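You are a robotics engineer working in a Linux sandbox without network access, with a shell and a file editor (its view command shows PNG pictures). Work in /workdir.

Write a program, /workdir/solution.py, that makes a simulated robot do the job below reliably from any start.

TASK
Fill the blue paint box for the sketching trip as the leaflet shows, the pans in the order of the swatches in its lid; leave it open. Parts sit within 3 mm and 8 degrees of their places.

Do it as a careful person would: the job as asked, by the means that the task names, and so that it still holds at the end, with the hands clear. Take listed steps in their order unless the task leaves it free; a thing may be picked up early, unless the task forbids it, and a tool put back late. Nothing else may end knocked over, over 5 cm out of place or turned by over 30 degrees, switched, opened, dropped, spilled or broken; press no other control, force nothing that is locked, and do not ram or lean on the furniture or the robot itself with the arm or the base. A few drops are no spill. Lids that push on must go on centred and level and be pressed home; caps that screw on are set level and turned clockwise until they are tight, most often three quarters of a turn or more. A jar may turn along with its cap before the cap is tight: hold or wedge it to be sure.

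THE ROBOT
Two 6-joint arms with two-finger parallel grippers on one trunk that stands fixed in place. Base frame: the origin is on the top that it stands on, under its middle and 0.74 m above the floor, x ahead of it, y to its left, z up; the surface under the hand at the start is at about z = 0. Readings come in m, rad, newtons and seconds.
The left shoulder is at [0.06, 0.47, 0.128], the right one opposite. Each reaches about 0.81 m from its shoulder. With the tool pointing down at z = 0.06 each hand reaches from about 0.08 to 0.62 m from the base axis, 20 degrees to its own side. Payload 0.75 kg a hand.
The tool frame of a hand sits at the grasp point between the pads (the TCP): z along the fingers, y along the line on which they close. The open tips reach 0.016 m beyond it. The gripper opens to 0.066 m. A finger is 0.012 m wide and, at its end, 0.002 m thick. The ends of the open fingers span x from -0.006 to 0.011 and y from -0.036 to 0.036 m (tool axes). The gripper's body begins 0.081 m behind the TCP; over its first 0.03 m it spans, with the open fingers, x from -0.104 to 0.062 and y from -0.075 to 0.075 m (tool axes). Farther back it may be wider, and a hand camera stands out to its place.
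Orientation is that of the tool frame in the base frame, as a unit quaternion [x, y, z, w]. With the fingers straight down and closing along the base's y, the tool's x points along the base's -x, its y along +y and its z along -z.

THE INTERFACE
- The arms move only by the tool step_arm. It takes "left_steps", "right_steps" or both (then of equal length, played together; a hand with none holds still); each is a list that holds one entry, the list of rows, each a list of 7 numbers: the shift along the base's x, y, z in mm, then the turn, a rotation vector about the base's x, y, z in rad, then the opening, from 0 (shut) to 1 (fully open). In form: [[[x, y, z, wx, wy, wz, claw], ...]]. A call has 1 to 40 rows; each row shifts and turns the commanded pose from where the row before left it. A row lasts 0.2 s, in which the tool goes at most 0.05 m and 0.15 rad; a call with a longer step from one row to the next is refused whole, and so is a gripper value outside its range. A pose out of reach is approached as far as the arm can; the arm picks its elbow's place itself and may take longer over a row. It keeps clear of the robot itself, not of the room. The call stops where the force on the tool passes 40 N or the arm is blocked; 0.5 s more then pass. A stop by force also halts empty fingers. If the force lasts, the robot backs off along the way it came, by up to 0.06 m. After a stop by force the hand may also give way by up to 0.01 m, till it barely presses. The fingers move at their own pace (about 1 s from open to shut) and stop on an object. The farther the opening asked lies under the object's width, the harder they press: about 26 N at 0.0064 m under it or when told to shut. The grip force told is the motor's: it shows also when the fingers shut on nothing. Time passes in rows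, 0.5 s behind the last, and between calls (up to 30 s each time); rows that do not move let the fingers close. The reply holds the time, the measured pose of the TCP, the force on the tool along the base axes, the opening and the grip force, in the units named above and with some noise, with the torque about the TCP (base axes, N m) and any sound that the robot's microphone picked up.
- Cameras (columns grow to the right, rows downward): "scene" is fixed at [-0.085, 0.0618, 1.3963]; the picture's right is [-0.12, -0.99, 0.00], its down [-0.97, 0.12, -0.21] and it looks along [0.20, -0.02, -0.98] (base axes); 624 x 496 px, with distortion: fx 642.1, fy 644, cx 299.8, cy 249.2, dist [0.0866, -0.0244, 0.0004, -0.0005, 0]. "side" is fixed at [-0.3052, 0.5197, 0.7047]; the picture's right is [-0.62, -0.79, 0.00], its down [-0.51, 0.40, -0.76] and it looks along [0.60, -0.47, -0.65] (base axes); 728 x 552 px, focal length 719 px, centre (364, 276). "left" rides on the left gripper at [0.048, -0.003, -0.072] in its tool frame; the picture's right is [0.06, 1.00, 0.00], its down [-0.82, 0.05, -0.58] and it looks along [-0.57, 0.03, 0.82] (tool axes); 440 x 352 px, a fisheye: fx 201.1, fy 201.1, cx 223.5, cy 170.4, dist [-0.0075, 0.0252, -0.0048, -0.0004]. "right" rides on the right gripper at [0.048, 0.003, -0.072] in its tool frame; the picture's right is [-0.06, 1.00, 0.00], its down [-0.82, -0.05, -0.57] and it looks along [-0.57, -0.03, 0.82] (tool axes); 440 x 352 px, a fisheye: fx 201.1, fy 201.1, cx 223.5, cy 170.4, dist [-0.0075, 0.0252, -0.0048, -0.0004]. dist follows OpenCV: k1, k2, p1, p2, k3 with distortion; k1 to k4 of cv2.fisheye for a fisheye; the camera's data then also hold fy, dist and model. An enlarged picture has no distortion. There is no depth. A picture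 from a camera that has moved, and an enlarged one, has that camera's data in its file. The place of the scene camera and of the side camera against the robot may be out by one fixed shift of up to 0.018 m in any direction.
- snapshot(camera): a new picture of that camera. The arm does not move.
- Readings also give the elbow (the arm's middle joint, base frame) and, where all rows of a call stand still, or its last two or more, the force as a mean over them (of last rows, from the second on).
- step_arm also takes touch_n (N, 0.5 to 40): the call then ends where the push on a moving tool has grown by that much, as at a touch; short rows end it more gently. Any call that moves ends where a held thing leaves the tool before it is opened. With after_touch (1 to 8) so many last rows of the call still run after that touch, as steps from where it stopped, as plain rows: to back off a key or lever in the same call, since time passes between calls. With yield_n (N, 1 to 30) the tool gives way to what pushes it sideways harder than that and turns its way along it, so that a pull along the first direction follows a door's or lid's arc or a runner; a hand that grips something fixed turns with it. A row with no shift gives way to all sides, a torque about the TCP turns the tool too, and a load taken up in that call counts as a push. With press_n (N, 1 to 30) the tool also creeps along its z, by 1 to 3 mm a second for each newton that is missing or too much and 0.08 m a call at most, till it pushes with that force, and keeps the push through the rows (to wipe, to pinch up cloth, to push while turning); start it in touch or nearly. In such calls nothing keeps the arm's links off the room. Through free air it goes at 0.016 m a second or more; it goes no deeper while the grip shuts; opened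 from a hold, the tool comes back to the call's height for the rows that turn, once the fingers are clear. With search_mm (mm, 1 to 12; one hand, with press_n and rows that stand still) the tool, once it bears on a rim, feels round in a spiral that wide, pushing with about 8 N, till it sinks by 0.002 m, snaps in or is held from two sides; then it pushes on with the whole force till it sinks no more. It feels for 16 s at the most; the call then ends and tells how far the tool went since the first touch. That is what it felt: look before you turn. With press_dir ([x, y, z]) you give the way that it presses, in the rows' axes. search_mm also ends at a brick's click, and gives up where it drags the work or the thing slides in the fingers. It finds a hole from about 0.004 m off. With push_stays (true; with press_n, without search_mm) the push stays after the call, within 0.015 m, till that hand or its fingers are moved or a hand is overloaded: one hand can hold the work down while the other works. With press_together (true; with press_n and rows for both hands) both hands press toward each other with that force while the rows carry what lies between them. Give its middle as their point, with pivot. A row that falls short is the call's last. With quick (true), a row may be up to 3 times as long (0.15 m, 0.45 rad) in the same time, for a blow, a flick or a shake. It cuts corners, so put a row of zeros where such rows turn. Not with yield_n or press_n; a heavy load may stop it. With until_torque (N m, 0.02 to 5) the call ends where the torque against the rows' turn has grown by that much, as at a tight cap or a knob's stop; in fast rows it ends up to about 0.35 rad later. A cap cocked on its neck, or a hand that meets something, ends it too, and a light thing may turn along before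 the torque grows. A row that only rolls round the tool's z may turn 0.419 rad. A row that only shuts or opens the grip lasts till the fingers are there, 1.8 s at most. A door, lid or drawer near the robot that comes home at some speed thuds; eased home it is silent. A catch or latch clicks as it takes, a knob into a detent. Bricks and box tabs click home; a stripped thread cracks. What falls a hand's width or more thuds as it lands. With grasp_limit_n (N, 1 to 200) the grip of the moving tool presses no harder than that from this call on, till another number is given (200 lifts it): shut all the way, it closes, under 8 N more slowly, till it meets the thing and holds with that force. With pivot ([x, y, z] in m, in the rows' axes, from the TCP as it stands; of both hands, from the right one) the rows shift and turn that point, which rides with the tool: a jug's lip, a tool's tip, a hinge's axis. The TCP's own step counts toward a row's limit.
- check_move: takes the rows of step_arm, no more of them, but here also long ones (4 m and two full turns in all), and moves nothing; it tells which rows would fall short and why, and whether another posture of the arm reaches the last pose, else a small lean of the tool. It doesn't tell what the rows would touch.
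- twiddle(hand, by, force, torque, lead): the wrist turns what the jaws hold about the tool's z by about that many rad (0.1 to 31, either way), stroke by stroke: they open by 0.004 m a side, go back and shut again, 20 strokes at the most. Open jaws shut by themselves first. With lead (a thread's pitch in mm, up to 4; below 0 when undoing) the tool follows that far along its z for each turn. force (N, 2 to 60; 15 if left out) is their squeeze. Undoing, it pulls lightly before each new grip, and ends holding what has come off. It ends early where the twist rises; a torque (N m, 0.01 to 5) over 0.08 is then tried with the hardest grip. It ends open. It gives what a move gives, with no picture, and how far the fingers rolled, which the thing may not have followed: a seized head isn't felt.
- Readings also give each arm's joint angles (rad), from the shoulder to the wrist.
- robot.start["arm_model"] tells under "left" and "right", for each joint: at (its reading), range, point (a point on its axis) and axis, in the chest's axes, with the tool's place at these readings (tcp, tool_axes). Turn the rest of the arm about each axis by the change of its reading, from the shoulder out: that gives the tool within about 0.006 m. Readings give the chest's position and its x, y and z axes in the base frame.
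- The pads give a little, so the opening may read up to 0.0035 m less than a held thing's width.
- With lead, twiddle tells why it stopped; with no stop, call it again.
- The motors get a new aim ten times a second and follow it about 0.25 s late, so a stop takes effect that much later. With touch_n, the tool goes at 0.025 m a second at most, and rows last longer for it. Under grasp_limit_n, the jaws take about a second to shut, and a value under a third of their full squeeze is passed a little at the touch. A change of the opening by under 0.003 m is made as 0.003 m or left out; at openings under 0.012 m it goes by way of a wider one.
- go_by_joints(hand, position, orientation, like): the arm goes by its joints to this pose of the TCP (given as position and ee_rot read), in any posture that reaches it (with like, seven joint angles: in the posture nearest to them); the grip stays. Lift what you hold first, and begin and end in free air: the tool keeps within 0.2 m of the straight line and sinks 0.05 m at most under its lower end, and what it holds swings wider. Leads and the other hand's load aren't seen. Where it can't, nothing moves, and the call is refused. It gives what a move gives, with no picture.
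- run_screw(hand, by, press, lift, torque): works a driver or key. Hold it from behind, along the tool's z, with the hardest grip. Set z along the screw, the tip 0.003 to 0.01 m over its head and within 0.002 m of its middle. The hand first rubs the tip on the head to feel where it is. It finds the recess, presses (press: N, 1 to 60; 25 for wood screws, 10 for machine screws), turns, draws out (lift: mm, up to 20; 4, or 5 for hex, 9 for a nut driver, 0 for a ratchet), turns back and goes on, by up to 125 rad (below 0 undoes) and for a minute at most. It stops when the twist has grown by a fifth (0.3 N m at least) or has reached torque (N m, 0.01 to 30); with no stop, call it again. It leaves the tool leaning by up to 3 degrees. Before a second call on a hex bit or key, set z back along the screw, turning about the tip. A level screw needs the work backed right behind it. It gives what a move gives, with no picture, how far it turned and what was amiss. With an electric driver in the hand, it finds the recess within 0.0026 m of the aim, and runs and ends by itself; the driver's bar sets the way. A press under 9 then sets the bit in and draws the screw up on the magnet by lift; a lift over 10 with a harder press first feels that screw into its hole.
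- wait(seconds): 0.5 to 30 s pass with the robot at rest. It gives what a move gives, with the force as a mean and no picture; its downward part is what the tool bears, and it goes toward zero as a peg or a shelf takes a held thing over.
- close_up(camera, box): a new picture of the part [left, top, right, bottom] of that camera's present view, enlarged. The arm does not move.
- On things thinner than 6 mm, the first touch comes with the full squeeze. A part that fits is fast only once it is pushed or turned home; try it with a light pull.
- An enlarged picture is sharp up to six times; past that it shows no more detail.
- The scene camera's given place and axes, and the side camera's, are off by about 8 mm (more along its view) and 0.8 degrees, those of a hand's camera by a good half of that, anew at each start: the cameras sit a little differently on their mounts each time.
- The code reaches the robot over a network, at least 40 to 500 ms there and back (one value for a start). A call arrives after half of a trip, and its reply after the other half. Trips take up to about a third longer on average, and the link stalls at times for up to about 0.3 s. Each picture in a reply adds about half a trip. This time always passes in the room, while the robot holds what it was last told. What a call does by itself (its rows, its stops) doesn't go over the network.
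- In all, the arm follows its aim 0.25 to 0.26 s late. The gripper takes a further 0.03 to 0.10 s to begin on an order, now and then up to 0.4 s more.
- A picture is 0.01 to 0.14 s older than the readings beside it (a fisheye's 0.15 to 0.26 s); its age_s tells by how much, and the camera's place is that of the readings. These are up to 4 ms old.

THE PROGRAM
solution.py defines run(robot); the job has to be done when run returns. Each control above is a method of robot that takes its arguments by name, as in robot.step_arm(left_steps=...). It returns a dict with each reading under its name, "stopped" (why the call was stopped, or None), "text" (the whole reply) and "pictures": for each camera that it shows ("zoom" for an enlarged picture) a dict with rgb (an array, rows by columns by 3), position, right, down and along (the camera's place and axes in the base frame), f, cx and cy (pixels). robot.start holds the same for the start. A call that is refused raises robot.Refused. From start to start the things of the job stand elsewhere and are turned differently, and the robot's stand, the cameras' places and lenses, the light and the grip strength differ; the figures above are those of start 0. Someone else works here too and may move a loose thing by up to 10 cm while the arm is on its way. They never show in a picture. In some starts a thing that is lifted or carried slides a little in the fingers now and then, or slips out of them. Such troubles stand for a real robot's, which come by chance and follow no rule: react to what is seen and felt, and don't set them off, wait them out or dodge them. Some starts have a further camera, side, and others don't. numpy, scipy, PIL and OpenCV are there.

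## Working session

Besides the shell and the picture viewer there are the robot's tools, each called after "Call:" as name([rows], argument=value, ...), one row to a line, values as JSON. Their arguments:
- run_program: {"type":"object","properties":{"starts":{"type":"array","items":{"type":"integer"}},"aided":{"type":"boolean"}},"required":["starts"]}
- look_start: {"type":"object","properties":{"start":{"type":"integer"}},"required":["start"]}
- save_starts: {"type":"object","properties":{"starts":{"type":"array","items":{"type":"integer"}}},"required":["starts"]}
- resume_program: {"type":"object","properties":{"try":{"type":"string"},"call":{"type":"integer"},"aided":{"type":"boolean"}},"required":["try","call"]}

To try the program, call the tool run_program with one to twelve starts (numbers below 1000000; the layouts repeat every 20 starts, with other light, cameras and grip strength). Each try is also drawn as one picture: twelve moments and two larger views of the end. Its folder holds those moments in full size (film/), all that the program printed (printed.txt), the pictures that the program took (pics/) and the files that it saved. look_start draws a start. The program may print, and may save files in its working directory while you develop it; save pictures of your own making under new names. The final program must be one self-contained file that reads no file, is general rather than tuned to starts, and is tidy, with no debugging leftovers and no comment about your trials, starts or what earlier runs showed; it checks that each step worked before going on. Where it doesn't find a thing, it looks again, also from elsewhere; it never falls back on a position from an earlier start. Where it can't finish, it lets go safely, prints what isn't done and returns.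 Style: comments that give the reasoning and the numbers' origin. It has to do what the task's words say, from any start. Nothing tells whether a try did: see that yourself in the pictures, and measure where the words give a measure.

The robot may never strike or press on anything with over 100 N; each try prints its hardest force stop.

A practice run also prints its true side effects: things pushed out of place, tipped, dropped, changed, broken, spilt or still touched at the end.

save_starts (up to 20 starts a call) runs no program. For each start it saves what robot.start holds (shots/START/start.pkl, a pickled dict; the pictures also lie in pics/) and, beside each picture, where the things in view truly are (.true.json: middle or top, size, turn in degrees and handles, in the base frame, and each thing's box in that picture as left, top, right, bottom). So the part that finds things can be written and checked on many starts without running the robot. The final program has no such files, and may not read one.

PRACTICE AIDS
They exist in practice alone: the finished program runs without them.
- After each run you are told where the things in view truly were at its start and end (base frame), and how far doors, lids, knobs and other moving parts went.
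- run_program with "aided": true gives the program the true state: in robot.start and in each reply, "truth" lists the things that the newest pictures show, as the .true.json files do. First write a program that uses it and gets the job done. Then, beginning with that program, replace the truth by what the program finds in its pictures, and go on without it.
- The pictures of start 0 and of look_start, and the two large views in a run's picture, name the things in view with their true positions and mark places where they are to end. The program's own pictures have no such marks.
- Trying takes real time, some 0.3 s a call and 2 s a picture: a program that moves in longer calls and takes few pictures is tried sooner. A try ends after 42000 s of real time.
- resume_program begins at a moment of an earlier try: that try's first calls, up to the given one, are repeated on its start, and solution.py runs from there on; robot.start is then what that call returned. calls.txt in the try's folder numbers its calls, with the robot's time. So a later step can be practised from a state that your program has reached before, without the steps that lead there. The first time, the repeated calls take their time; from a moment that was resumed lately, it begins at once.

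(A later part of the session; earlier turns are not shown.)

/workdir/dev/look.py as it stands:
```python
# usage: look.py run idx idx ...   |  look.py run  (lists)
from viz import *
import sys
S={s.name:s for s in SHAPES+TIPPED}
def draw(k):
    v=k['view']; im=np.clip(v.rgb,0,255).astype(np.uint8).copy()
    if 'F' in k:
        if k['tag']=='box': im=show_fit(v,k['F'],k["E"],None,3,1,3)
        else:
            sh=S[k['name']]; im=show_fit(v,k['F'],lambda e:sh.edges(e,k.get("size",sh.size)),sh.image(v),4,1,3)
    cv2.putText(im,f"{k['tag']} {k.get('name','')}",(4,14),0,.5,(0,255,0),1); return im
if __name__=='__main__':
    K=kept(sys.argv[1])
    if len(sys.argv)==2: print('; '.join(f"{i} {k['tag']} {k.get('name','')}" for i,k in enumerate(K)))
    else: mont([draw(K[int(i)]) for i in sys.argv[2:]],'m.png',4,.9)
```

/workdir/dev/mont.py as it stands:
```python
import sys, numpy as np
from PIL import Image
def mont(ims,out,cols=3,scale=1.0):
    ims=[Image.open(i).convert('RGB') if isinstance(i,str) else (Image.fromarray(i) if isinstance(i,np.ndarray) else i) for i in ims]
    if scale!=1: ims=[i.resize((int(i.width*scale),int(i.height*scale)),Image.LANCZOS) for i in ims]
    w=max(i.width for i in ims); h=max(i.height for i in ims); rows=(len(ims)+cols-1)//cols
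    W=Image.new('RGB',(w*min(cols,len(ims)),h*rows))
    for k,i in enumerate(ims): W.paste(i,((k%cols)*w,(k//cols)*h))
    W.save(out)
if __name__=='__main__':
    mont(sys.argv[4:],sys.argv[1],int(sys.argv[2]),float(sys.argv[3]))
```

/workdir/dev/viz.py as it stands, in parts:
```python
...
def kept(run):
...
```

View /workdir/dev/m.png

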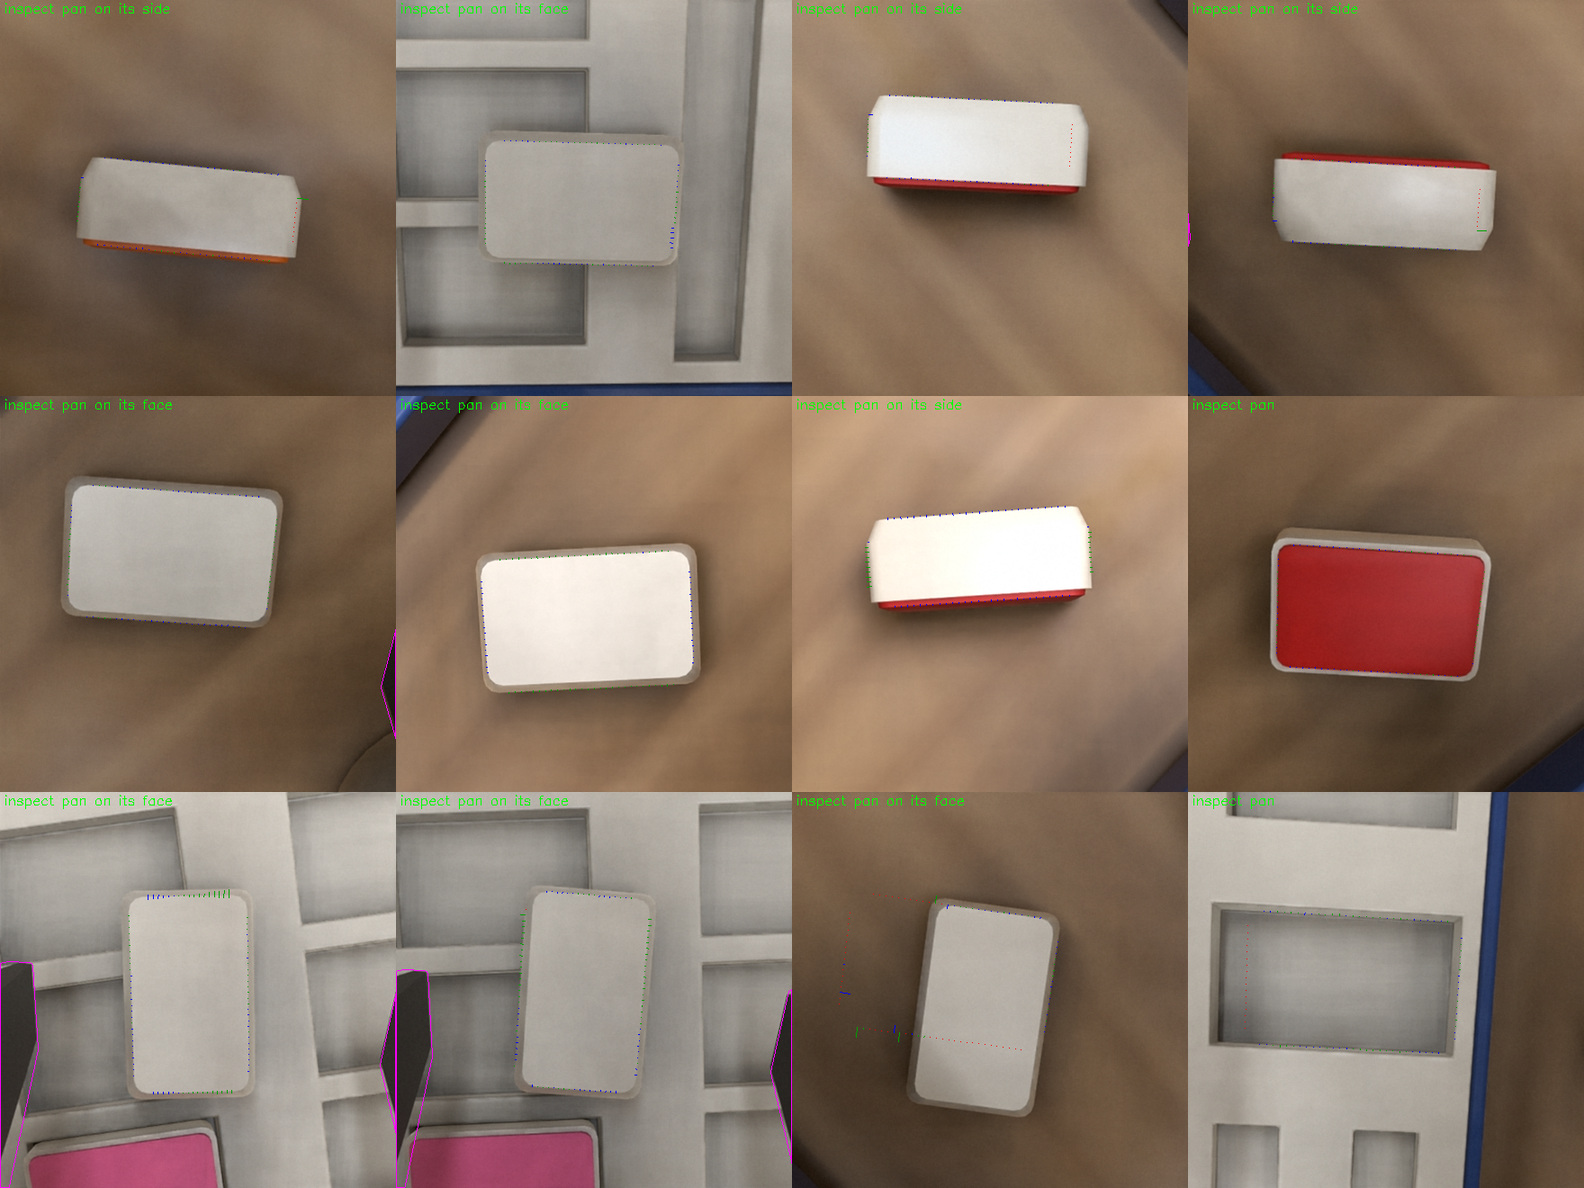

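```bash
cd /workdir/dev; cat > part.sh <<'EOF'
#!/bin/bash
# usage: part.sh RUN_startK "name" [lines]
awk -v n="$2" '/^(paint|water|blott|eraser|pen|brush|final)/{f=($0==n)} f' ../runs/$1/notes.txt | grep -v "   find \|find_box\|colours\|take miss\|   at \|via" | cut -c1-130 | sed 's/  */ /g' | head -${3:-60} | tr '\n' ';' | sed "s/;$2;/\n/g"; echo; echo
EOF
chmod +x part.sh; ./part.sh 026_start0 "paint pan 6"; ./part.sh 026_start0 "brush"; ./part.sh 026_start13 "paint pan 2";  ./part.sh 026_start5 "water cup 1" 90; ./part.sh 026_start5 "water cup 2"; ./part.sh 026_start16 "paint pan 4"
```

```text
paint pan 6; plan left 1.76 [-0. 0. 8.01 0. 0.35 -0. ]; inspect 1.0 90 [ 0.66 -2.06 2.22 0.1 0.32 -1.3 ]; grip 29.1; way 1.0 180 (-1, 1); hold 1.0 90 [ 0.66 0.33 0.99 0.42 1.55 -0.04] 29.1; box 0.98 298 [ 0.02 0.69 0.27 -0.09 -0.06 0.12];DROP 1 2 [346.78 -66.76 28.9 ];TROUBLE dropped for practice
 plan right 1.96 [0. 0. 6.3 0. 0. 0. ]; inspect 0.34 31 [ 4.38 -0.04 0.42 0. 0.03 -0.58];TROUBLE it isn't where it was seen
 plan right 1.96 [ 0. -0. 6.3 0. 0. 3.14]; inspect 0.53 48 [-1.26 0.6 -6.33 -0.15 -0.17 -0.16];TROUBLE it isn't where it was seen
 plan right 1.96 [0. 0. 6.3 0. 0. 0. ]; inspect 0.58 52 [ 5.39 5.54 -0.88 -0.08 0.07 -0.51];TROUBLE it isn't where it was seen
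 inspect 0.81 73 [-0.1 -5.86 3.79 1.92 0.15 0.01] 0.81 0.73 0.7
 plan right 1.96 [-0. -0. 6.3 0. 0. 3.14]; inspect 0.53 48 [-1.16 1.14 -6.1 0.01 -0.16 -0.3 ];TROUBLE it isn't where it was seen
 inspect 0.81 73 [-0.24 -5.77 3.28 0.79 0.06 0.06] 0.81 0.72 0.72
 inspect 0.91 82 [ -3.59 0.9 -11.46 -0.31 19.09 -2.06] 0.56 0.91 0.63
 inspect 0.81 73 [-1.48 -5.03 16.91 -0.55 -0.14 0.12] 0.81 0.63 0.58;

brush; plan right 1.83 [50. -0. 2. 0. -0. 3.14]; inspect 0.88 95 [ 0.99 0.41 -1.14 0. -0.82 0.6 ]; grip 8.7; way 0.68 0 (-1, 0);DROP 14 28 [ 308.18 -119.87 50.92];TROUBLE dropped for practice
 plan right 1.83 [50. -0. 2. 0. -0. 3.14]; inspect 0.69 75 [0.39 0.02 1.54 0.18 2.54 4.29]; plan right 1.83 [50. -0. 2. 0. 0. 3.14]; grip 0.0;TROUBLE the fingers missed it
 plan right 1.39 [50. -0. 2. 0. -0. 3.14]; inspect 0.51 55 [-6.77 -5.94 4.82 2.71 0.23 2.93];TROUBLE it isn't where it was seen
 plan right 1.43 [50. -0. 2. 0. -0. 3.14]; inspect 0.69 75 [0.98 0.06 2.01 0.11 1.34 4.06]; plan right 1.43 [50. -0. 2. -0. -0. 3.14]; grip 0.0;TROUBLE the fingers missed it
 plan right 1.03 [50. -0. 3.71 -0.55 0. 3.09]; inspect 0.51 41 [-7.53 -5.09 7.67 2.06 -0.87 1.5 ];TROUBLE it isn't where it was seen
 plan right 1.39 [50. -0. 3.71 -0.55 0. 3.09]; inspect 0.71 60 [-4.1 1.08 -4.36 -0.51 0.18 4.03]; plan right 1.4 [49.99 -0.02 5.53 -0.55 0. 3.09]; grip 0.0;TROUBLE the fingers missed it
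 plan right 0.99 [50. -0. 2. 0. -0. 3.14]; inspect 0.49 53 [-6.51 -4.78 5.34 1.59 0.46 1.42];TROUBLE it isn't where it was seen
 plan right 1.29 [50. 0. 3.71 0.55 -0. 3.09]; inspect 0.66 71 [ 7.25 -0.9 4.74 1.54 -0.46 3.54]; plan right 1.3 [50. 0. 3.71 0.55 -0. 3.09]; grip 0.0;TROUBLE the fingers missed it
 plan right 1.03 [50. -0. 2. 0. -0. 3.14]; inspect 0.69 74 [-1.24 0.06 -0.18 0.19 1.57 4.24]; plan right 1.05 [49.99 0. 2.54 -0. -0. 3.14]; grip 0.0;TROUBLE the fingers missed it;

paint pan 2; plan left 1.96 [ 0. -0. 6.3 -0. 0. -0. ]; inspect 1.0 90 [-1.42 1.22 0.84 0.18 0.46 -2.27]; grip 29.0; way 1.0 0 (-1, 1); hold 1.0 90 [-0.47 0.26 -0.51 0.17 0.32 -0.2 ] 29.0; box 0.97 498 [-0.22 0.04 -0.51 -0.08 0.04 -0. ];DROP 3 4 [244.62 24.79 28.46];TROUBLE dropped for practice
 plan left 1.96 [0. 0. 6.3 0. 0. 0. ]; inspect 1.0 90 [ 0.86 -0.94 -4.91 0.29 0.14 0.2 ]
 inspect 0.63 57 [ 4.4 2.09 3.37 6.14 -23.77 0.54] 0.52 0.63 0.61
 inspect 0.66 50 [-3.21 -2.37 1.99 -3.41 37. 2.64] 0.51 0.5 0.66
 inspect 0.81 73 [ 2.74 -2.49 6.04 -2.39 -10.99 -1.78] 0.81 0.73 0.61
 inspect 0.81 73 [-2.18 -1.41 -3.53 -0.38 -5.43 -3.28] 0.81 0.62 0.87
TROUBLE the left arm didn't get where it was sent
 plan left 1.96 [-0. -0. 6.3 0. 0. 0. ]; inspect 1.0 90 [ 0.72 -1.35 -4.93 0.43 0.07 0.23]
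 inspect 0.72 65 [ 1.72 -2.21 13.51 0.6 0.96 2.64] 0.72 0.67 0.51;

water cup 1; plan right 1.96 [ 0. 0. 13. 0. 0. 0.]; inspect 0.97 116 [ 0.52 -0.85 1.1 -0.05 -0.02 -0. ]; grip 35.5; way 1.0 0 (1, 1); hold 0.94 113 [ 0.08 0.03 0.14 -0.23 0.01 0. ] 35.5; box 0.95 194 [-0.15 0.31 -0.3 0.01 0.02 -0. ];DROP 2 3 [288.95 -49.64 26.53];TROUBLE dropped for practice
 plan right 1.9 [-0. 0. 13.87 0. 0.17 0. ]; inspect 0.98 117 [0.38 0.05 0.71 0.11 0.13 0. ]; grip 35.5; way 1.0 0 (1, 1); hold 0.97 116 [-1.32 0.07 0.12 0.23 0.71 -0. ] 35.5; box 0.95 151 [ 0.5 0.29 -0.33 0.06 0.02 -0.07]; above [-3.45 -1.88] 7.1 11.9 yaw -0.04 tip 24.6; dip [-2.57 -2.88] -1.9 2.9 yaw -0.1 tip 15.7; slide [-0.84 -2.16] -3.2 0.5 yaw 0.56 tip 13.9; slide [-0.4 -1.98] -3.3 -0.1 yaw 1.04 tip 13.5; slide [ 0.13 -1.68] -3.2 -0.5 yaw 1.29 tip 13.4; slide [ 0.31 -0.77] -3.2 -0.8 yaw 1.15 tip 13.3; level [2.9 1.9] -4.1 -3.7 yaw 0.13 tip 11.4; home [1.79 1.89] -4.5 -3.9 yaw 0.18 tip 11.1; hold 0.23 28 [ 4.32 -0.19 4.55 -2.91 -0.21 0. ] 35.5;TROUBLE it isn't seen in the fingers; plan left 1.76 [ 0. -0. 14.71 0. 0.35 -0. ]
 plan left 1.76 [-0. 0. 14.71 0. 0.35 0. ]; inspect 1.0 120 [-0.36 -0.3 1.29 0.06 0.06 -0. ]; grip 35.5; way 1.0 150 (-1, 1); hold 0.99 119 [-0.16 0.2 0.2 -0.31 -0.35 0. ] 35.5; box 0.97 297 [-0.07 0.16 0.26 -0.07 -0.08 0.04]; above [-2.09 -3.25] 5.5 10.1 yaw -0.06 tip 24.0; dip [-4.8 -2.21] 3.2 8.1 yaw -0.19 tip 21.8; dip [-3.79 -1.61] -3.0 1.7 yaw 0.02 tip 15.5; slide [0.86 0.73] -7.9 -4.2 yaw -0.12 tip 10.2; level [3.45 2.5 ] -12.2 -12.2 yaw -0.29 tip 4.2; hold 0.46 55 [-2.57 -0.23 3.06 -0.14 -0.45 -0. ] 35.3; check [1.14 1.1 ] -9.4 -9.1 yaw -0.14 tip 4.1; share 0.36666666666666664;TROUBLE it isn't seen in its pocket
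 plan right 1.96 [ 0. 0. 13. 0. 0. 0.]; inspect 0.92 111 [-5.17 -0.44 11.12 0.06 -0.08 -0. ]; box 0.95 131 [ 0.22 0.38 -0. 0.06 -0.01 -0.12]; seated 1.0 0 [-0.79 1.5 22.12 0.07 0.04 90.52] 2988.1; plan right 1.96 [-0. -0. 13. 0. -0. -0.]; grip 35.5; way 1.0 0 (1, 1); hold 0.92 111 [-0.25 -0. 0.27 -0.1 0.4 -0. ] 35.5; box 0.92 123 [-0.04 -0.05 -0.03 0.02 -0.01 0.02]; above [-3.63 -2.37] 4.7 9.7 yaw -0.09 tip 19.3; again [-2.36 -2.4 ] 2.1 6.8 yaw 0.05 tip 16.5; dip [-2.79 -1.55] -1.2 3.7 yaw 0.05 tip 13.3; dip [-3.01 -1.63] -1.4 3.3 yaw 0.03 tip 13.0; dip [-3.02 -1.6 ] -1.6 3.3 yaw 0.04 tip 12.9; slide [-2.39 -1.25] -1.9 1.9 yaw 0.37 tip 12.1; slide [-2.09 -1.25] -1.9 1.5 yaw 0.68 tip 11.9; slide [-1.75 -0.91] -1.9 0.9 yaw 0.73 tip 11.6; slide [-1.39 -0.75] -1.9 0.5 yaw 1.11 tip 11.4; level [-1.05 -0.21] -1.7 -0.8 yaw 0.95 tip 10.8; home [-1.82 0.33] -2.5 -1.6 yaw 0.51 tip 10.1; hold 0.56 67 [ 5.74 -0.46 2.38 -2.72 -1.73 0. ] 35.5; check [ 3.68 -0.06] -0.5 0.8 yaw 0.4 tip 9.9; way 1.0 30 (1, -1); hold 0.58 70 [-0.29 -0.06 0.03 0.03 0.01 -0. ] 35.5; plan right 1.9 [ 0. 0. 13.87 0. 0.17 0. ]
 plan right 1.9 [ 0. 0. 13.87 0. 0.17 0. ]; inspect 0.98 118 [-6.08 0.94 0.48 -0.01 0.12 0. ]; grip 34.8; way 1.0 0 (1, -1); hold 0.98 117 [-0.51 -0.28 0.32 -0.04 0.53 -0. ] 34.8; box 0.98 153 [ 0.67 0.12 -0.51 0.05 0. 0.05]; above [-3.56 -3.23] 6.5 11.5 yaw -0.36 tip 22.1; dip [-4.47 -3.92] 0.7 5.9 yaw 0.26 tip 16.4; dip [-4.56 -3.82] -0.8 4.2 yaw -0.39 tip 14.8; dip [-4.4 -3.03] -0.9 4.1 yaw -0.29 tip 14.7; slide [0.24 1.91] -3.7 0.1 yaw 0.39 tip 11.3; level [0.52 1.4 ] -1.5 -1.2 yaw 0.59 tip 11.8; home [-0.39 0.5 ] -1.5 -1.1 yaw 0.35 tip 11.8; hold 0.33 40 [ 2.47 -0.36 5.31 1.57 2.15 0. ] 35.0;TROUBLE it isn't seen in the fingers; plan left 1.76 [ 0. -0. 14.71 0. 0.35 -0. ]
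 plan right 1.75 [-0. 0. 14.71 0. 0.35 0. ]; inspect 1.0 120 [-0.36 -0.21 0.87 0.11 0.06 -0. ]; grip 35.5;

water cup 2; plan left 1.76 [ 0. -0. 14.71 -0.09 0.34 0.52]; inspect 0.56 67 [-0.9 -0.49 2.54 0.01 0. -0. ];TROUBLE it isn't where it was seen
 plan right 1.76 [-0. 0. 14.71 0. 0.35 0. ]; inspect 0.45 54 [-0.73 -0.33 1.6 0.01 -0.04 -0. ];TROUBLE it isn't where it was seen
TROUBLE it can't be found
 plan right 1.76 [ 0. -0. 14.71 -0.09 0.34 0.52]; inspect 0.31 37 [-0.28 -0.07 -1.71 0.02 0.11 0. ];TROUBLE it isn't where it was seen
 plan right 1.76 [ 0. 0. 14.71 0.09 0.34 -0.52]; inspect 0.45 54 [-0.87 -0.55 1.61 -0.05 -0.13 -0. ];TROUBLE it isn't where it was seen
TROUBLE it can't be found
 plan left 1.71 [-0. -0. 13.87 0.05 0.17 -0.52]; inspect 0.31 37 [-2.65 0.54 3.84 -0.05 -0.06 -0. ];TROUBLE it isn't where it was seen
 plan left 1.64 [-0. 0. 14.71 0.55 -0. 3.09]; inspect 0.42 50 [ 7.23 -0.5 -4.31 0.3 0.41 0. ];TROUBLE it isn't where it was seen
TROUBLE it can't be found;

paint pan 4; plan left 1.9 [ 0. -0. 7.17 -0. 0.17 0. ]; inspect 1.0 90 [ 1.19 -0.17 0.85 0.02 0.22 -1.78]; grip 29.1; way 1.0 180 (-1, 1); hold 1.0 90 [-0.17 0.52 -0.39 0.44 0.68 -0.2 ] 29.1; box 0.96 410 [-0.1 -0.89 -0.23 -0.09 0.02 -0.07];DROP 2 3 [341.4 -54.37 30.9 ];TROUBLE dropped for practice; plan right 1.96 [-0. 0. 6.3 -0. 0. 0. ]
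 plan right 1.96 [ 0. -0. 6.3 0. 0. 0. ]; inspect 1.0 90 [-0.14 -0.45 0.75 -0. 0.19 -1.68]; grip 29.1; way 1.0 0 (1, 1); hold 1.0 90 [ 0.26 -0.32 -0.02 -0.11 0.08 0.41] 29.1; box 0.99 609 [ 0.25 0.02 -0. -0.02 0.06 0.01]; above [-5.86 -2.01] 9.0 14.5 yaw 0.34 tip 18.7; again [-5.93 -1.86] 7.6 13.1 yaw 0.27 tip 17.4; again [-6.01 -1.87] 7.4 13.1 yaw 0.02 tip 17.2; again [-5.47 -2.21] 5.7 11.4 yaw 0.01 tip 15.5; dip [-5.24 -1.96] 5.2 10.8 yaw 0.19 tip 15.0;TROUBLE the right arm was stopped: stopped in row 2 (right hand): the force on the tool passed its limit at 41 N (the readings are; plan right 1.96 [0. 0. 6.3 0. 0. 0. ]
 plan right 1.96 [0. 0. 6.3 0. 0. 0. ]; inspect 1.0 90 [-0.24 0.22 0.52 0.04 0.32 -2. ]; grip 29.1; way 1.0 0 (1, 1); hold 1.0 90 [ 0.16 -0.03 0.34 -0.04 -0.06 0.02] 29.1; box 0.97 597 [ 0.51 -0.02 -0.01 -0.03 0.05 0.02]; above [-4.61 -1.61] 10.3 16.1 yaw -0.09 tip 17.2; again [-5.37 -1.75] 8.3 13.8 yaw 0.25 tip 15.1; again [-5.47 -1.67] 8.1 13.5 yaw 0.26 tip 14.8; again [-5.2 -1.81] 8.1 13.6 yaw 0.49 tip 14.9; dip [-5.36 -1.67] 7.9 13.6 yaw 0.08 tip 14.8;TROUBLE the right arm was stopped: stopped in row 2 (right hand): the force on the tool passed its limit at 41 N (the readings are; plan right 1.96 [0. 0. 6.3 0. 0. 0. ]
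 plan right 1.96 [0. 0. 6.3 0. 0. 0. ]; inspect 1.0 90 [-0.1 -0.04 0.97 -0.06 0.42 0.6 ]; grip 29.1; way 1.0 0 (1, 1); hold 1.0 90 [ 0.52 0.18 -0.48 -0.06 -0.21 0.61] 29.1; box 0.97 598 [ 0.2 0.24 -0.27 -0.02 0.07 0.04]; above [-4.27 -0.74] 8.9 14.5 yaw -0.13 tip 19.4; again [-4.1 -1.41] 7.6 13.1 yaw 0.37 tip 18.1; again [-3.85 -1.9 ] 6.5 12.1 yaw 0.03 tip 17.0; again [-4.06 -1.95] 5.5 11.1 yaw 0.04 tip 16.0; dip [-4.81 -1.62] 4.5 10.2 yaw -0.11 tip 15.0;TROUBLE the right arm was stopped: stopped in row 2 (right hand): the force on the tool passed its limit at 43 N (the readings are; plan right 1.96 [-0. -0. 6.3 0. 0. 3.14]
 plan right 1.96 [-0. 0. 6.3 0. -0. -0. ]; inspect 1.0 90 [-0.47 0.24 0.84 -0.08 0.29 -1.79]; grip 29.1; way 1.0 0 (1, 1); hold 1.0 90 [-0.06 -0.17 -0.18 -0.12 0.2 0.66] 29.1; plan right 1.86 [-0. -0. 6.3 0. 0. 3.14]
```

```bash
cd /workdir/dev; cat > t68.py <<'EOF'
# trouble scenes following each DROP
from viz import *
import sys,re
run=sys.argv[1]; K=kept(run)
ims=[]
for i in sys.argv[2:]:
    v=K[int(i)]['view']; im=np.clip(v.rgb,0,255).astype(np.uint8).copy(); cv2.putText(im,i,(4,14),0,.5,(0,255,0),1); ims.append(im)
mont(ims,'m.png',3,1.0)
EOF
python3 t68.py 026_start0 70 71 73 75 77 81; awk '/^paint pan 6/{n++} n==2' ../runs/026_start0/notes.txt | cut -c1-120 | head -40
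```

```text
paint pan 6
find_box 0.98 1021 [297.19 -35.04  17.     0.    -0.    -1.56]
   find pan on its face 0.85 [348.48 -64.05] 93 [284. 269. 232.]
   find pan on its side 0.71 [ 350.08 -132.85] 108 [282. 261. 223.]
   find pan on its side 0.93 [ 245.28 -122.45] 91 [269. 247. 210.]
   find pan on its side 0.7 [ 238.08 -105.65] 91 [284. 269. 230.]
   find pan on its side 0.96 [243.68 -87.25] 91 [262. 242. 205.]
   find pen 0.4 [ -53.2 -616. ] -14 [61. 55. 48.]
   find pan on its side 0.77 [ -86.8 -601.6] 74 [61. 54. 48.]
   find pan on its side 0.72 [ -50.8 -581.6] 85 [67. 59. 49.]
   find pan on its side 0.8 [-110.8 -413.6] 91 [63. 60. 55.]
   find cup 0.8 [127.6 -67.2] 0 [142. 136. 125.]
   find pen 0.41 [-117.2  -75.2] 82 [62. 56. 53.]
   find pen 0.41 [-112.4  -27.2] 85 [63. 58. 56.]
   find pan on its face 0.83 [185.2 -83.2] 129 [266. 253. 219.]
   find pan 0.63 [ 42.  140.8] 62 [243. 204. 122.]
   find pan on its side 0.81 [ 16.4 603.2] 6 [139. 143. 108.]
   find pan on its side 0.75 [ 89.2 629.6] 91 [133. 123. 109.]
   find pan 0.6 [ 298.8 -595.2] 93 [ 62. 118. 201.]
   find blotting block 0.86 [ 194.8 -275.2] 80 [271. 219.  64.]
   find pan 0.9 [183.6 -13.6] 134 [263.  85.  78.]
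   find eraser 0.78 [ 268.4 -246.4] 91 [263. 160. 134.]
   find pen 0.62 [ 351.6 -257.6] -94 [76. 55. 48.]
   find pan 0.87 [448.4 143.2] 36 [135.  81.  57.]
   find pan 0.88 [376.4 145.6] 129 [80. 74. 66.]
   find pan 0.94 [262.  156.8] 119 [ 87. 181. 162.]
   find pan 0.82 [263.6 220.8] 77 [111. 186.  84.]
   find pan 0.54 [398.  290.4] 83 [166. 156. 142.]
   find cup 0.84 [ 409.2 -362.4] 0 [131. 132. 128.]
   find pan on its face 0.75 [ 650.8 -624.8] 0 [194. 177. 145.]
   find pan on its side 0.7 [ 482.  -617.6] 74 [236. 219. 186.]
   find brush 0.7 [ 396.4 -259.2] -94 [205. 153.  86.]
   find brush 0.6 [ 398.  -198.4] 88 [143. 126.  88.]
   find eraser 0.32 [446. 144.] 36 [159. 102.  75.]
   find pan on its side 0.7 [394. 564.] 170 [129. 124. 116.]
   plan right 1.96  [0.  0.  6.3 0.  0.  0. ]
   inspect 0.34 31 [ 4.38 -0.04  0.42  0.    0.03 -0.58]
TROUBLE it isn't where it was seen
```

View /workdir/dev/m.png

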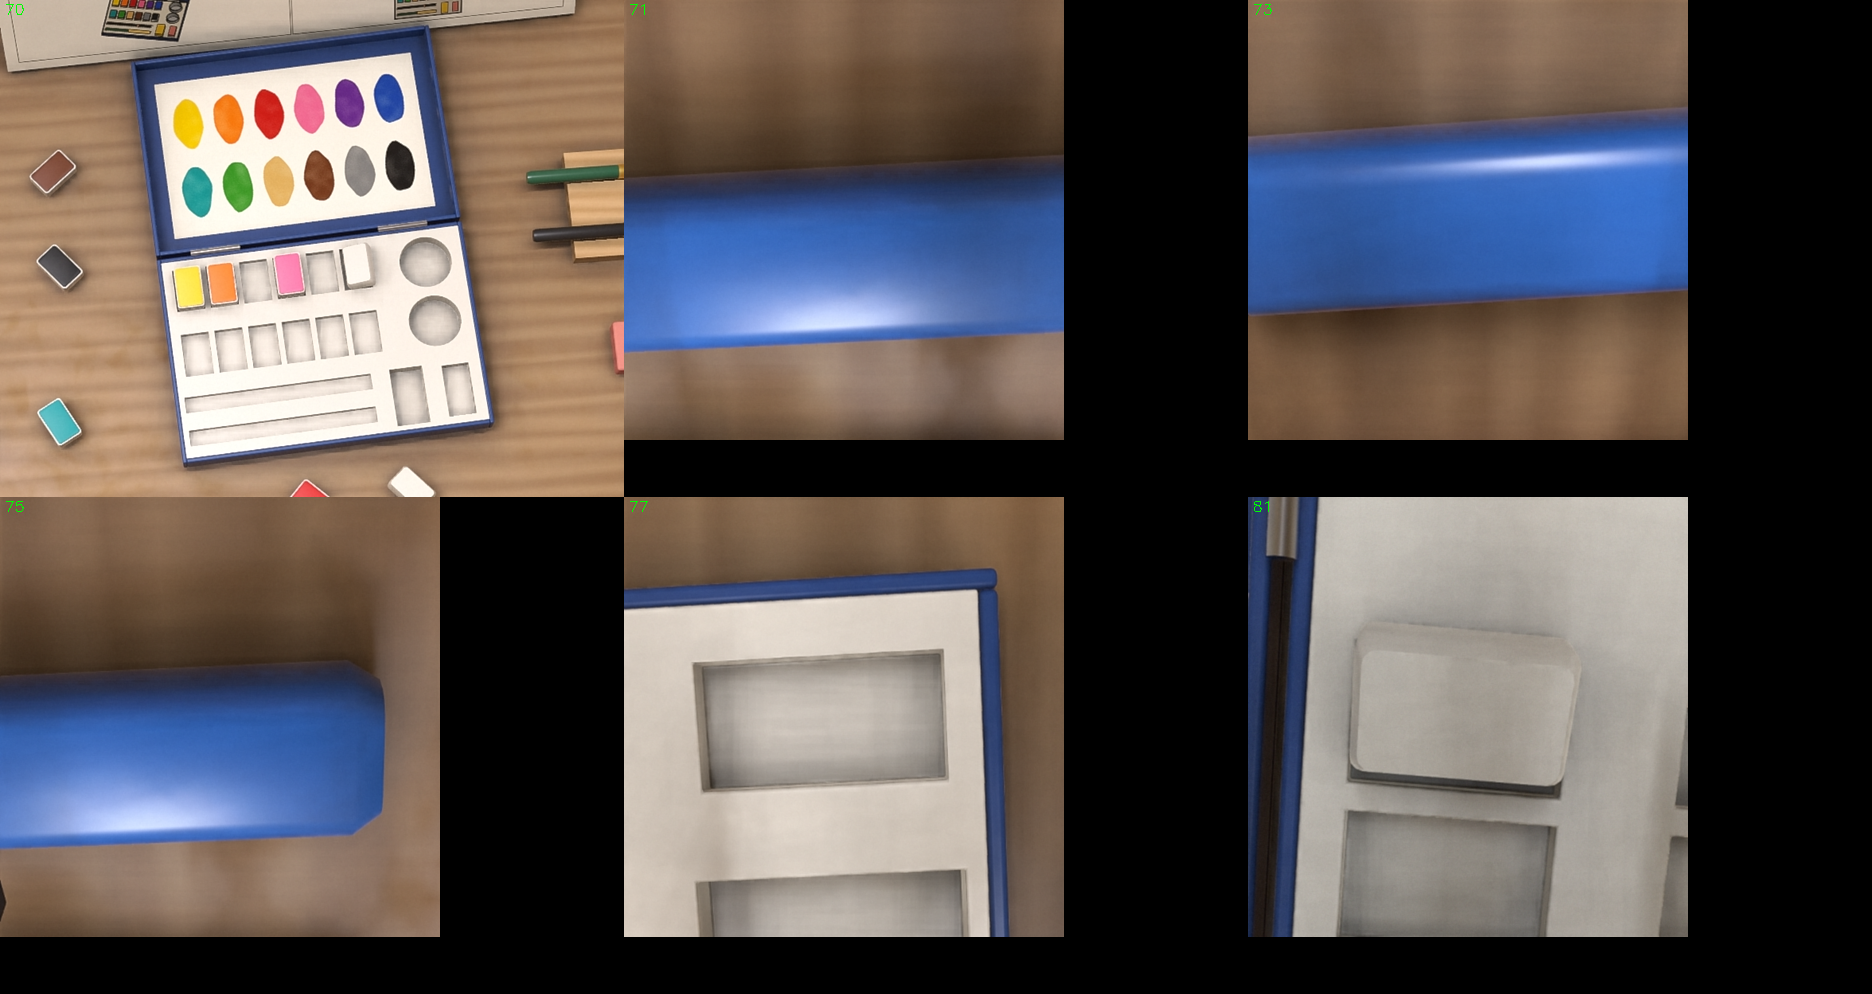

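```bash
cd /workdir/dev; ./part.sh 026_start16 "paint pan 3" 200 | cut -c1-300; ./part.sh 026_start16 "paint pan 4" 200 | tail -7 | cut -c1-420; python3 look.py 026_start0 | tr ';' '\n' | tail -22 | tr '\n' ';'; python3 look.py 026_start5 | tr ';' '\n' | grep -B1 -A3 "box water cup 1" | head -8 | tr '\n' ';';  python3 look.py 026_start13 | tr ';' '\n' | grep -A3 "inspect cup\|inspect eraser\|inspect brush" | head -80 | tr '\n' ';'
```

```text
paint pan 3; plan left 1.9 [-0. -0. 7.17 -0. 0.17 -0. ]; inspect 1.0 90 [-4.53 2.16 0.1 0.16 0.35 0.99]; grip 29.1; way 1.0 180 (-1, 1);DROP 44 45 [341.96 -23.46 29.44];TROUBLE dropped for practice
 inspect 0.87 66 [-1.47 1.85 -2.47 0.02 0.11 0.13] 0.4 0.5 0.87; grip 29.1; plan right 1.96 [-0. 0. 6.3 -0. 0. 0. ]
 inspect 0.74 67 [-0.07 1.95 -4.04 -0. 0.13 -0.16] 0.21 0.74 0.63; grip 29.1; plan right 1.96 [-0. 0. 6.3 -0. 0. 0. ]
 inspect 1.0 90 [-7.5 -0.23 0.1 -0.09 0.43 0.15] 0.24 1.0 0.63
 inspect 1.0 90 [ 0.1 -0.21 -0.59 -0.08 0.05 -0.01] 0.5 1.0 0.64; grip 29.1; plan right 1.96 [-0. 0. 6.3 -0. 0. 0. ]
 inspect 0.86 65 [-4.76 1.98 -7.79 -0.01 -0.01 -0.48] 0.34 0.53 0.86;TROUBLE the fingers don't get down to it
 inspect 0.88 67 [ 2.12 2.38 -12.12 -0.01 0.24 -0.88] 0.37 0.54 0.88;TROUBLE the fingers don't get down to it
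 inspect 0.87 66 [-0.01 0.22 -2.08 -0.05 0.19 -0.8 ] 0.38 0.54 0.87; grip 29.1; plan right 1.96 [-0. 0. 6.3 -0. 0. 0. ]
 inspect 0.81 73 [-4.91 -1.2 -1.16 -0.01 -0.03 -0.44] 0.36 0.81 0.63; grip 29.1; plan right 1.96 [-0. 0. 6.3 -0. 0. 0. ];

 plan right 1.96 [0. 0. 6.3 0. 0. 0. ]; inspect 1.0 90 [-0.1 -0.04 0.97 -0.06 0.42 0.6 ]; grip 29.1; way 1.0 0 (1, 1); hold 1.0 90 [ 0.52 0.18 -0.48 -0.06 -0.21 0.61] 29.1; box 0.97 598 [ 0.2 0.24 -0.27 -0.02 0.07 0.04]; above [-4.27 -0.74] 8.9 14.5 yaw -0.13 tip 19.4; again [-4.1 -1.41] 7.6 13.1 yaw 0.37 tip 18.1; again [-3.85 -1.9 ] 6.5 12.1 yaw 0.03 tip 17.0; again [-4.06 -1.95] 5.5 11.1 yaw 0.04 tip 16.0; dip [-4
 plan right 1.96 [-0. 0. 6.3 0. -0. -0. ]; inspect 1.0 90 [-0.47 0.24 0.84 -0.08 0.29 -1.79]; grip 29.1; way 1.0 0 (1, 1); hold 1.0 90 [-0.06 -0.17 -0.18 -0.12 0.2 0.66] 29.1; plan right 1.86 [-0. -0. 6.3 0. 0. 3.14]
 plan right 1.86 [-0. -0. 6.3 0. 0. 3.14]; inspect 1.0 90 [-0.47 -0.44 1.09 0.06 -0.29 0.01]; grip 29.1; way 1.0 0 (1, 1); hold 1.0 90 [ 1.13 -0.28 -0.71 0.12 -0.74 0.27] 29.1; box 0.98 459 [-0.17 0.04 -0.17 -0.03 -0.05 -0.02]; above [-3.83 -1.5 ] 9.4 15.0 yaw 0.03 tip 17.9; again [-4.74 -1.68] 7.4 12.9 yaw 0.2 tip 15.8; again [-4.96 -1.71] 7.2 12.7 yaw 0.36 tip 15.6; again [-4.93 -1.65] 6.9 12.5 yaw 0.28 tip 15.3; d
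 plan right 1.76 [-0. 0. 8.01 0. 0.35 0. ]; inspect 1.0 90 [0.37 0.09 0.76 0.01 0.21 0.74]; grip 29.1; way 1.0 0 (1, 1); hold 1.0 90 [ 0.7 -0.14 -0.12 0.21 -0.53 -0.09] 29.1; box 0.95 438 [-0.09 0.02 -0.01 0.04 0.07 0.01]; above [-4.35 -0.91] 9.8 15.2 yaw -0.06 tip 19.8; again [-3.96 -2.2 ] 6.4 12.0 yaw 0.11 tip 16.4; again [-4.32 -2.13] 6.3 12.1 yaw 0.37 tip 16.4; again [-4.61 -1.88] 6.0 11.6 yaw -0.14 tip 16.1; dip
 plan left 1.9 [0. 0. 7.17 0. 0.17 0. ]; inspect 1.0 90 [-0.82 -0.92 1.3 0.09 0.35 0.44]; grip 29.1; way 1.0 180 (-1, 1); hold 1.0 90 [0.02 0.42 0.15 0.3 0.77 0.09] 29.1; box 0.96 423 [ 0.12 -0.77 -0.15 -0.06 0.01 -0.06]; above [-8.46 -6.02] 4.5 10.0 yaw -0.65 tip 14.8; again [-0.64 -6.5 ] -0.6 5.0 yaw 0.29 tip 9.7; again [1.77 1.08] 3.0 8.5 yaw 0.1 tip 13.3; again [-0.39 0.21] -1.0 4.5 yaw 0.67 tip 9.3; dip [-0.45 0
 plan left 1.96 [-0. -0. 6.3 0. 0. 3.14]; inspect 0.46 41 [ 3.73 -1.56 -3.65 0.03 -0.05 -0.07];TROUBLE it isn't where it was seen;

 169 hold pen; 170 box pen; 171 end ; 172 inspect brush; 173 trouble scene ; 174 inspect brush; 175 trouble scene ; 176 inspect brush; 177 trouble scene ; 178 inspect brush; 179 trouble scene ; 180 inspect brush; 181 trouble scene ; 182 inspect brush; 183 trouble scene ; 184 inspect brush; 185 trouble scene ; 186 inspect brush; 187 trouble scene ; 188 inspect brush; 189 end ; 190 end ; 114 hold cup; 115 box water cup 1; 116 trouble scene ; 117 inspect cup; 118 hold cup; 119 box water cup 1; 120 hold cup; 121 trouble cup; 121 inspect cup; 122 trouble scene ; 123 inspect cup; 124 hold cup; 125 box water cup 1; 126 hold cup;--; 131 inspect cup; 132 trouble scene ; 133 search ; 134 search ;--; 148 inspect cup; 149 trouble scene ; 150 search ; 151 search ;--; 175 inspect eraser; 176 trouble scene ; 177 inspect eraser; 178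 box eraser; 179 trouble scene ; 180 inspect eraser; 181 trouble scene ; 182 inspect eraser; 183 trouble scene ; 184 inspect eraser; 185 trouble scene ; 186 trouble scene ; 187 inspect eraser; 188 trouble scene ; 189 inspect eraser; 190 trouble scene ; 191 inspect eraser; 192 box eraser; 193 hold eraser; 194 box eraser;--; 205 inspect brush; 206 trouble scene ; 207 inspect brush; 208 trouble scene ; 209 trouble scene ; 210 inspect brush; 211 trouble scene ; 212 trouble scene ; 213 inspect brush; 214 trouble scene ; 215 trouble scene ; 216 inspect brush; 217 trouble scene ; 218 end ; 219 inspect pan;
```

```bash
cd /workdir/dev; cat > t68.py <<'EOF'
# usage: t68.py run:i,j,k run:i ...
from look import *
ims=[]
for a in sys.argv[1:]:
    run,idx=a.split(':'); K=kept(run)
    for i in idx.split(','):
        im=draw(K[int(i)]); cv2.putText(im,run+' '+i,(4,30),0,.5,(0,255,0),1); ims.append(cv2.resize(im,None,fx=440/im.shape[0],fy=440/im.shape[0]))
mont(ims,'m.png',4,.85)
EOF
python3 t68.py 026_start0:173,174,176 026_start5:116 026_start13:122,132,176,177,180,206,207,218
```

```text
(no output)
```

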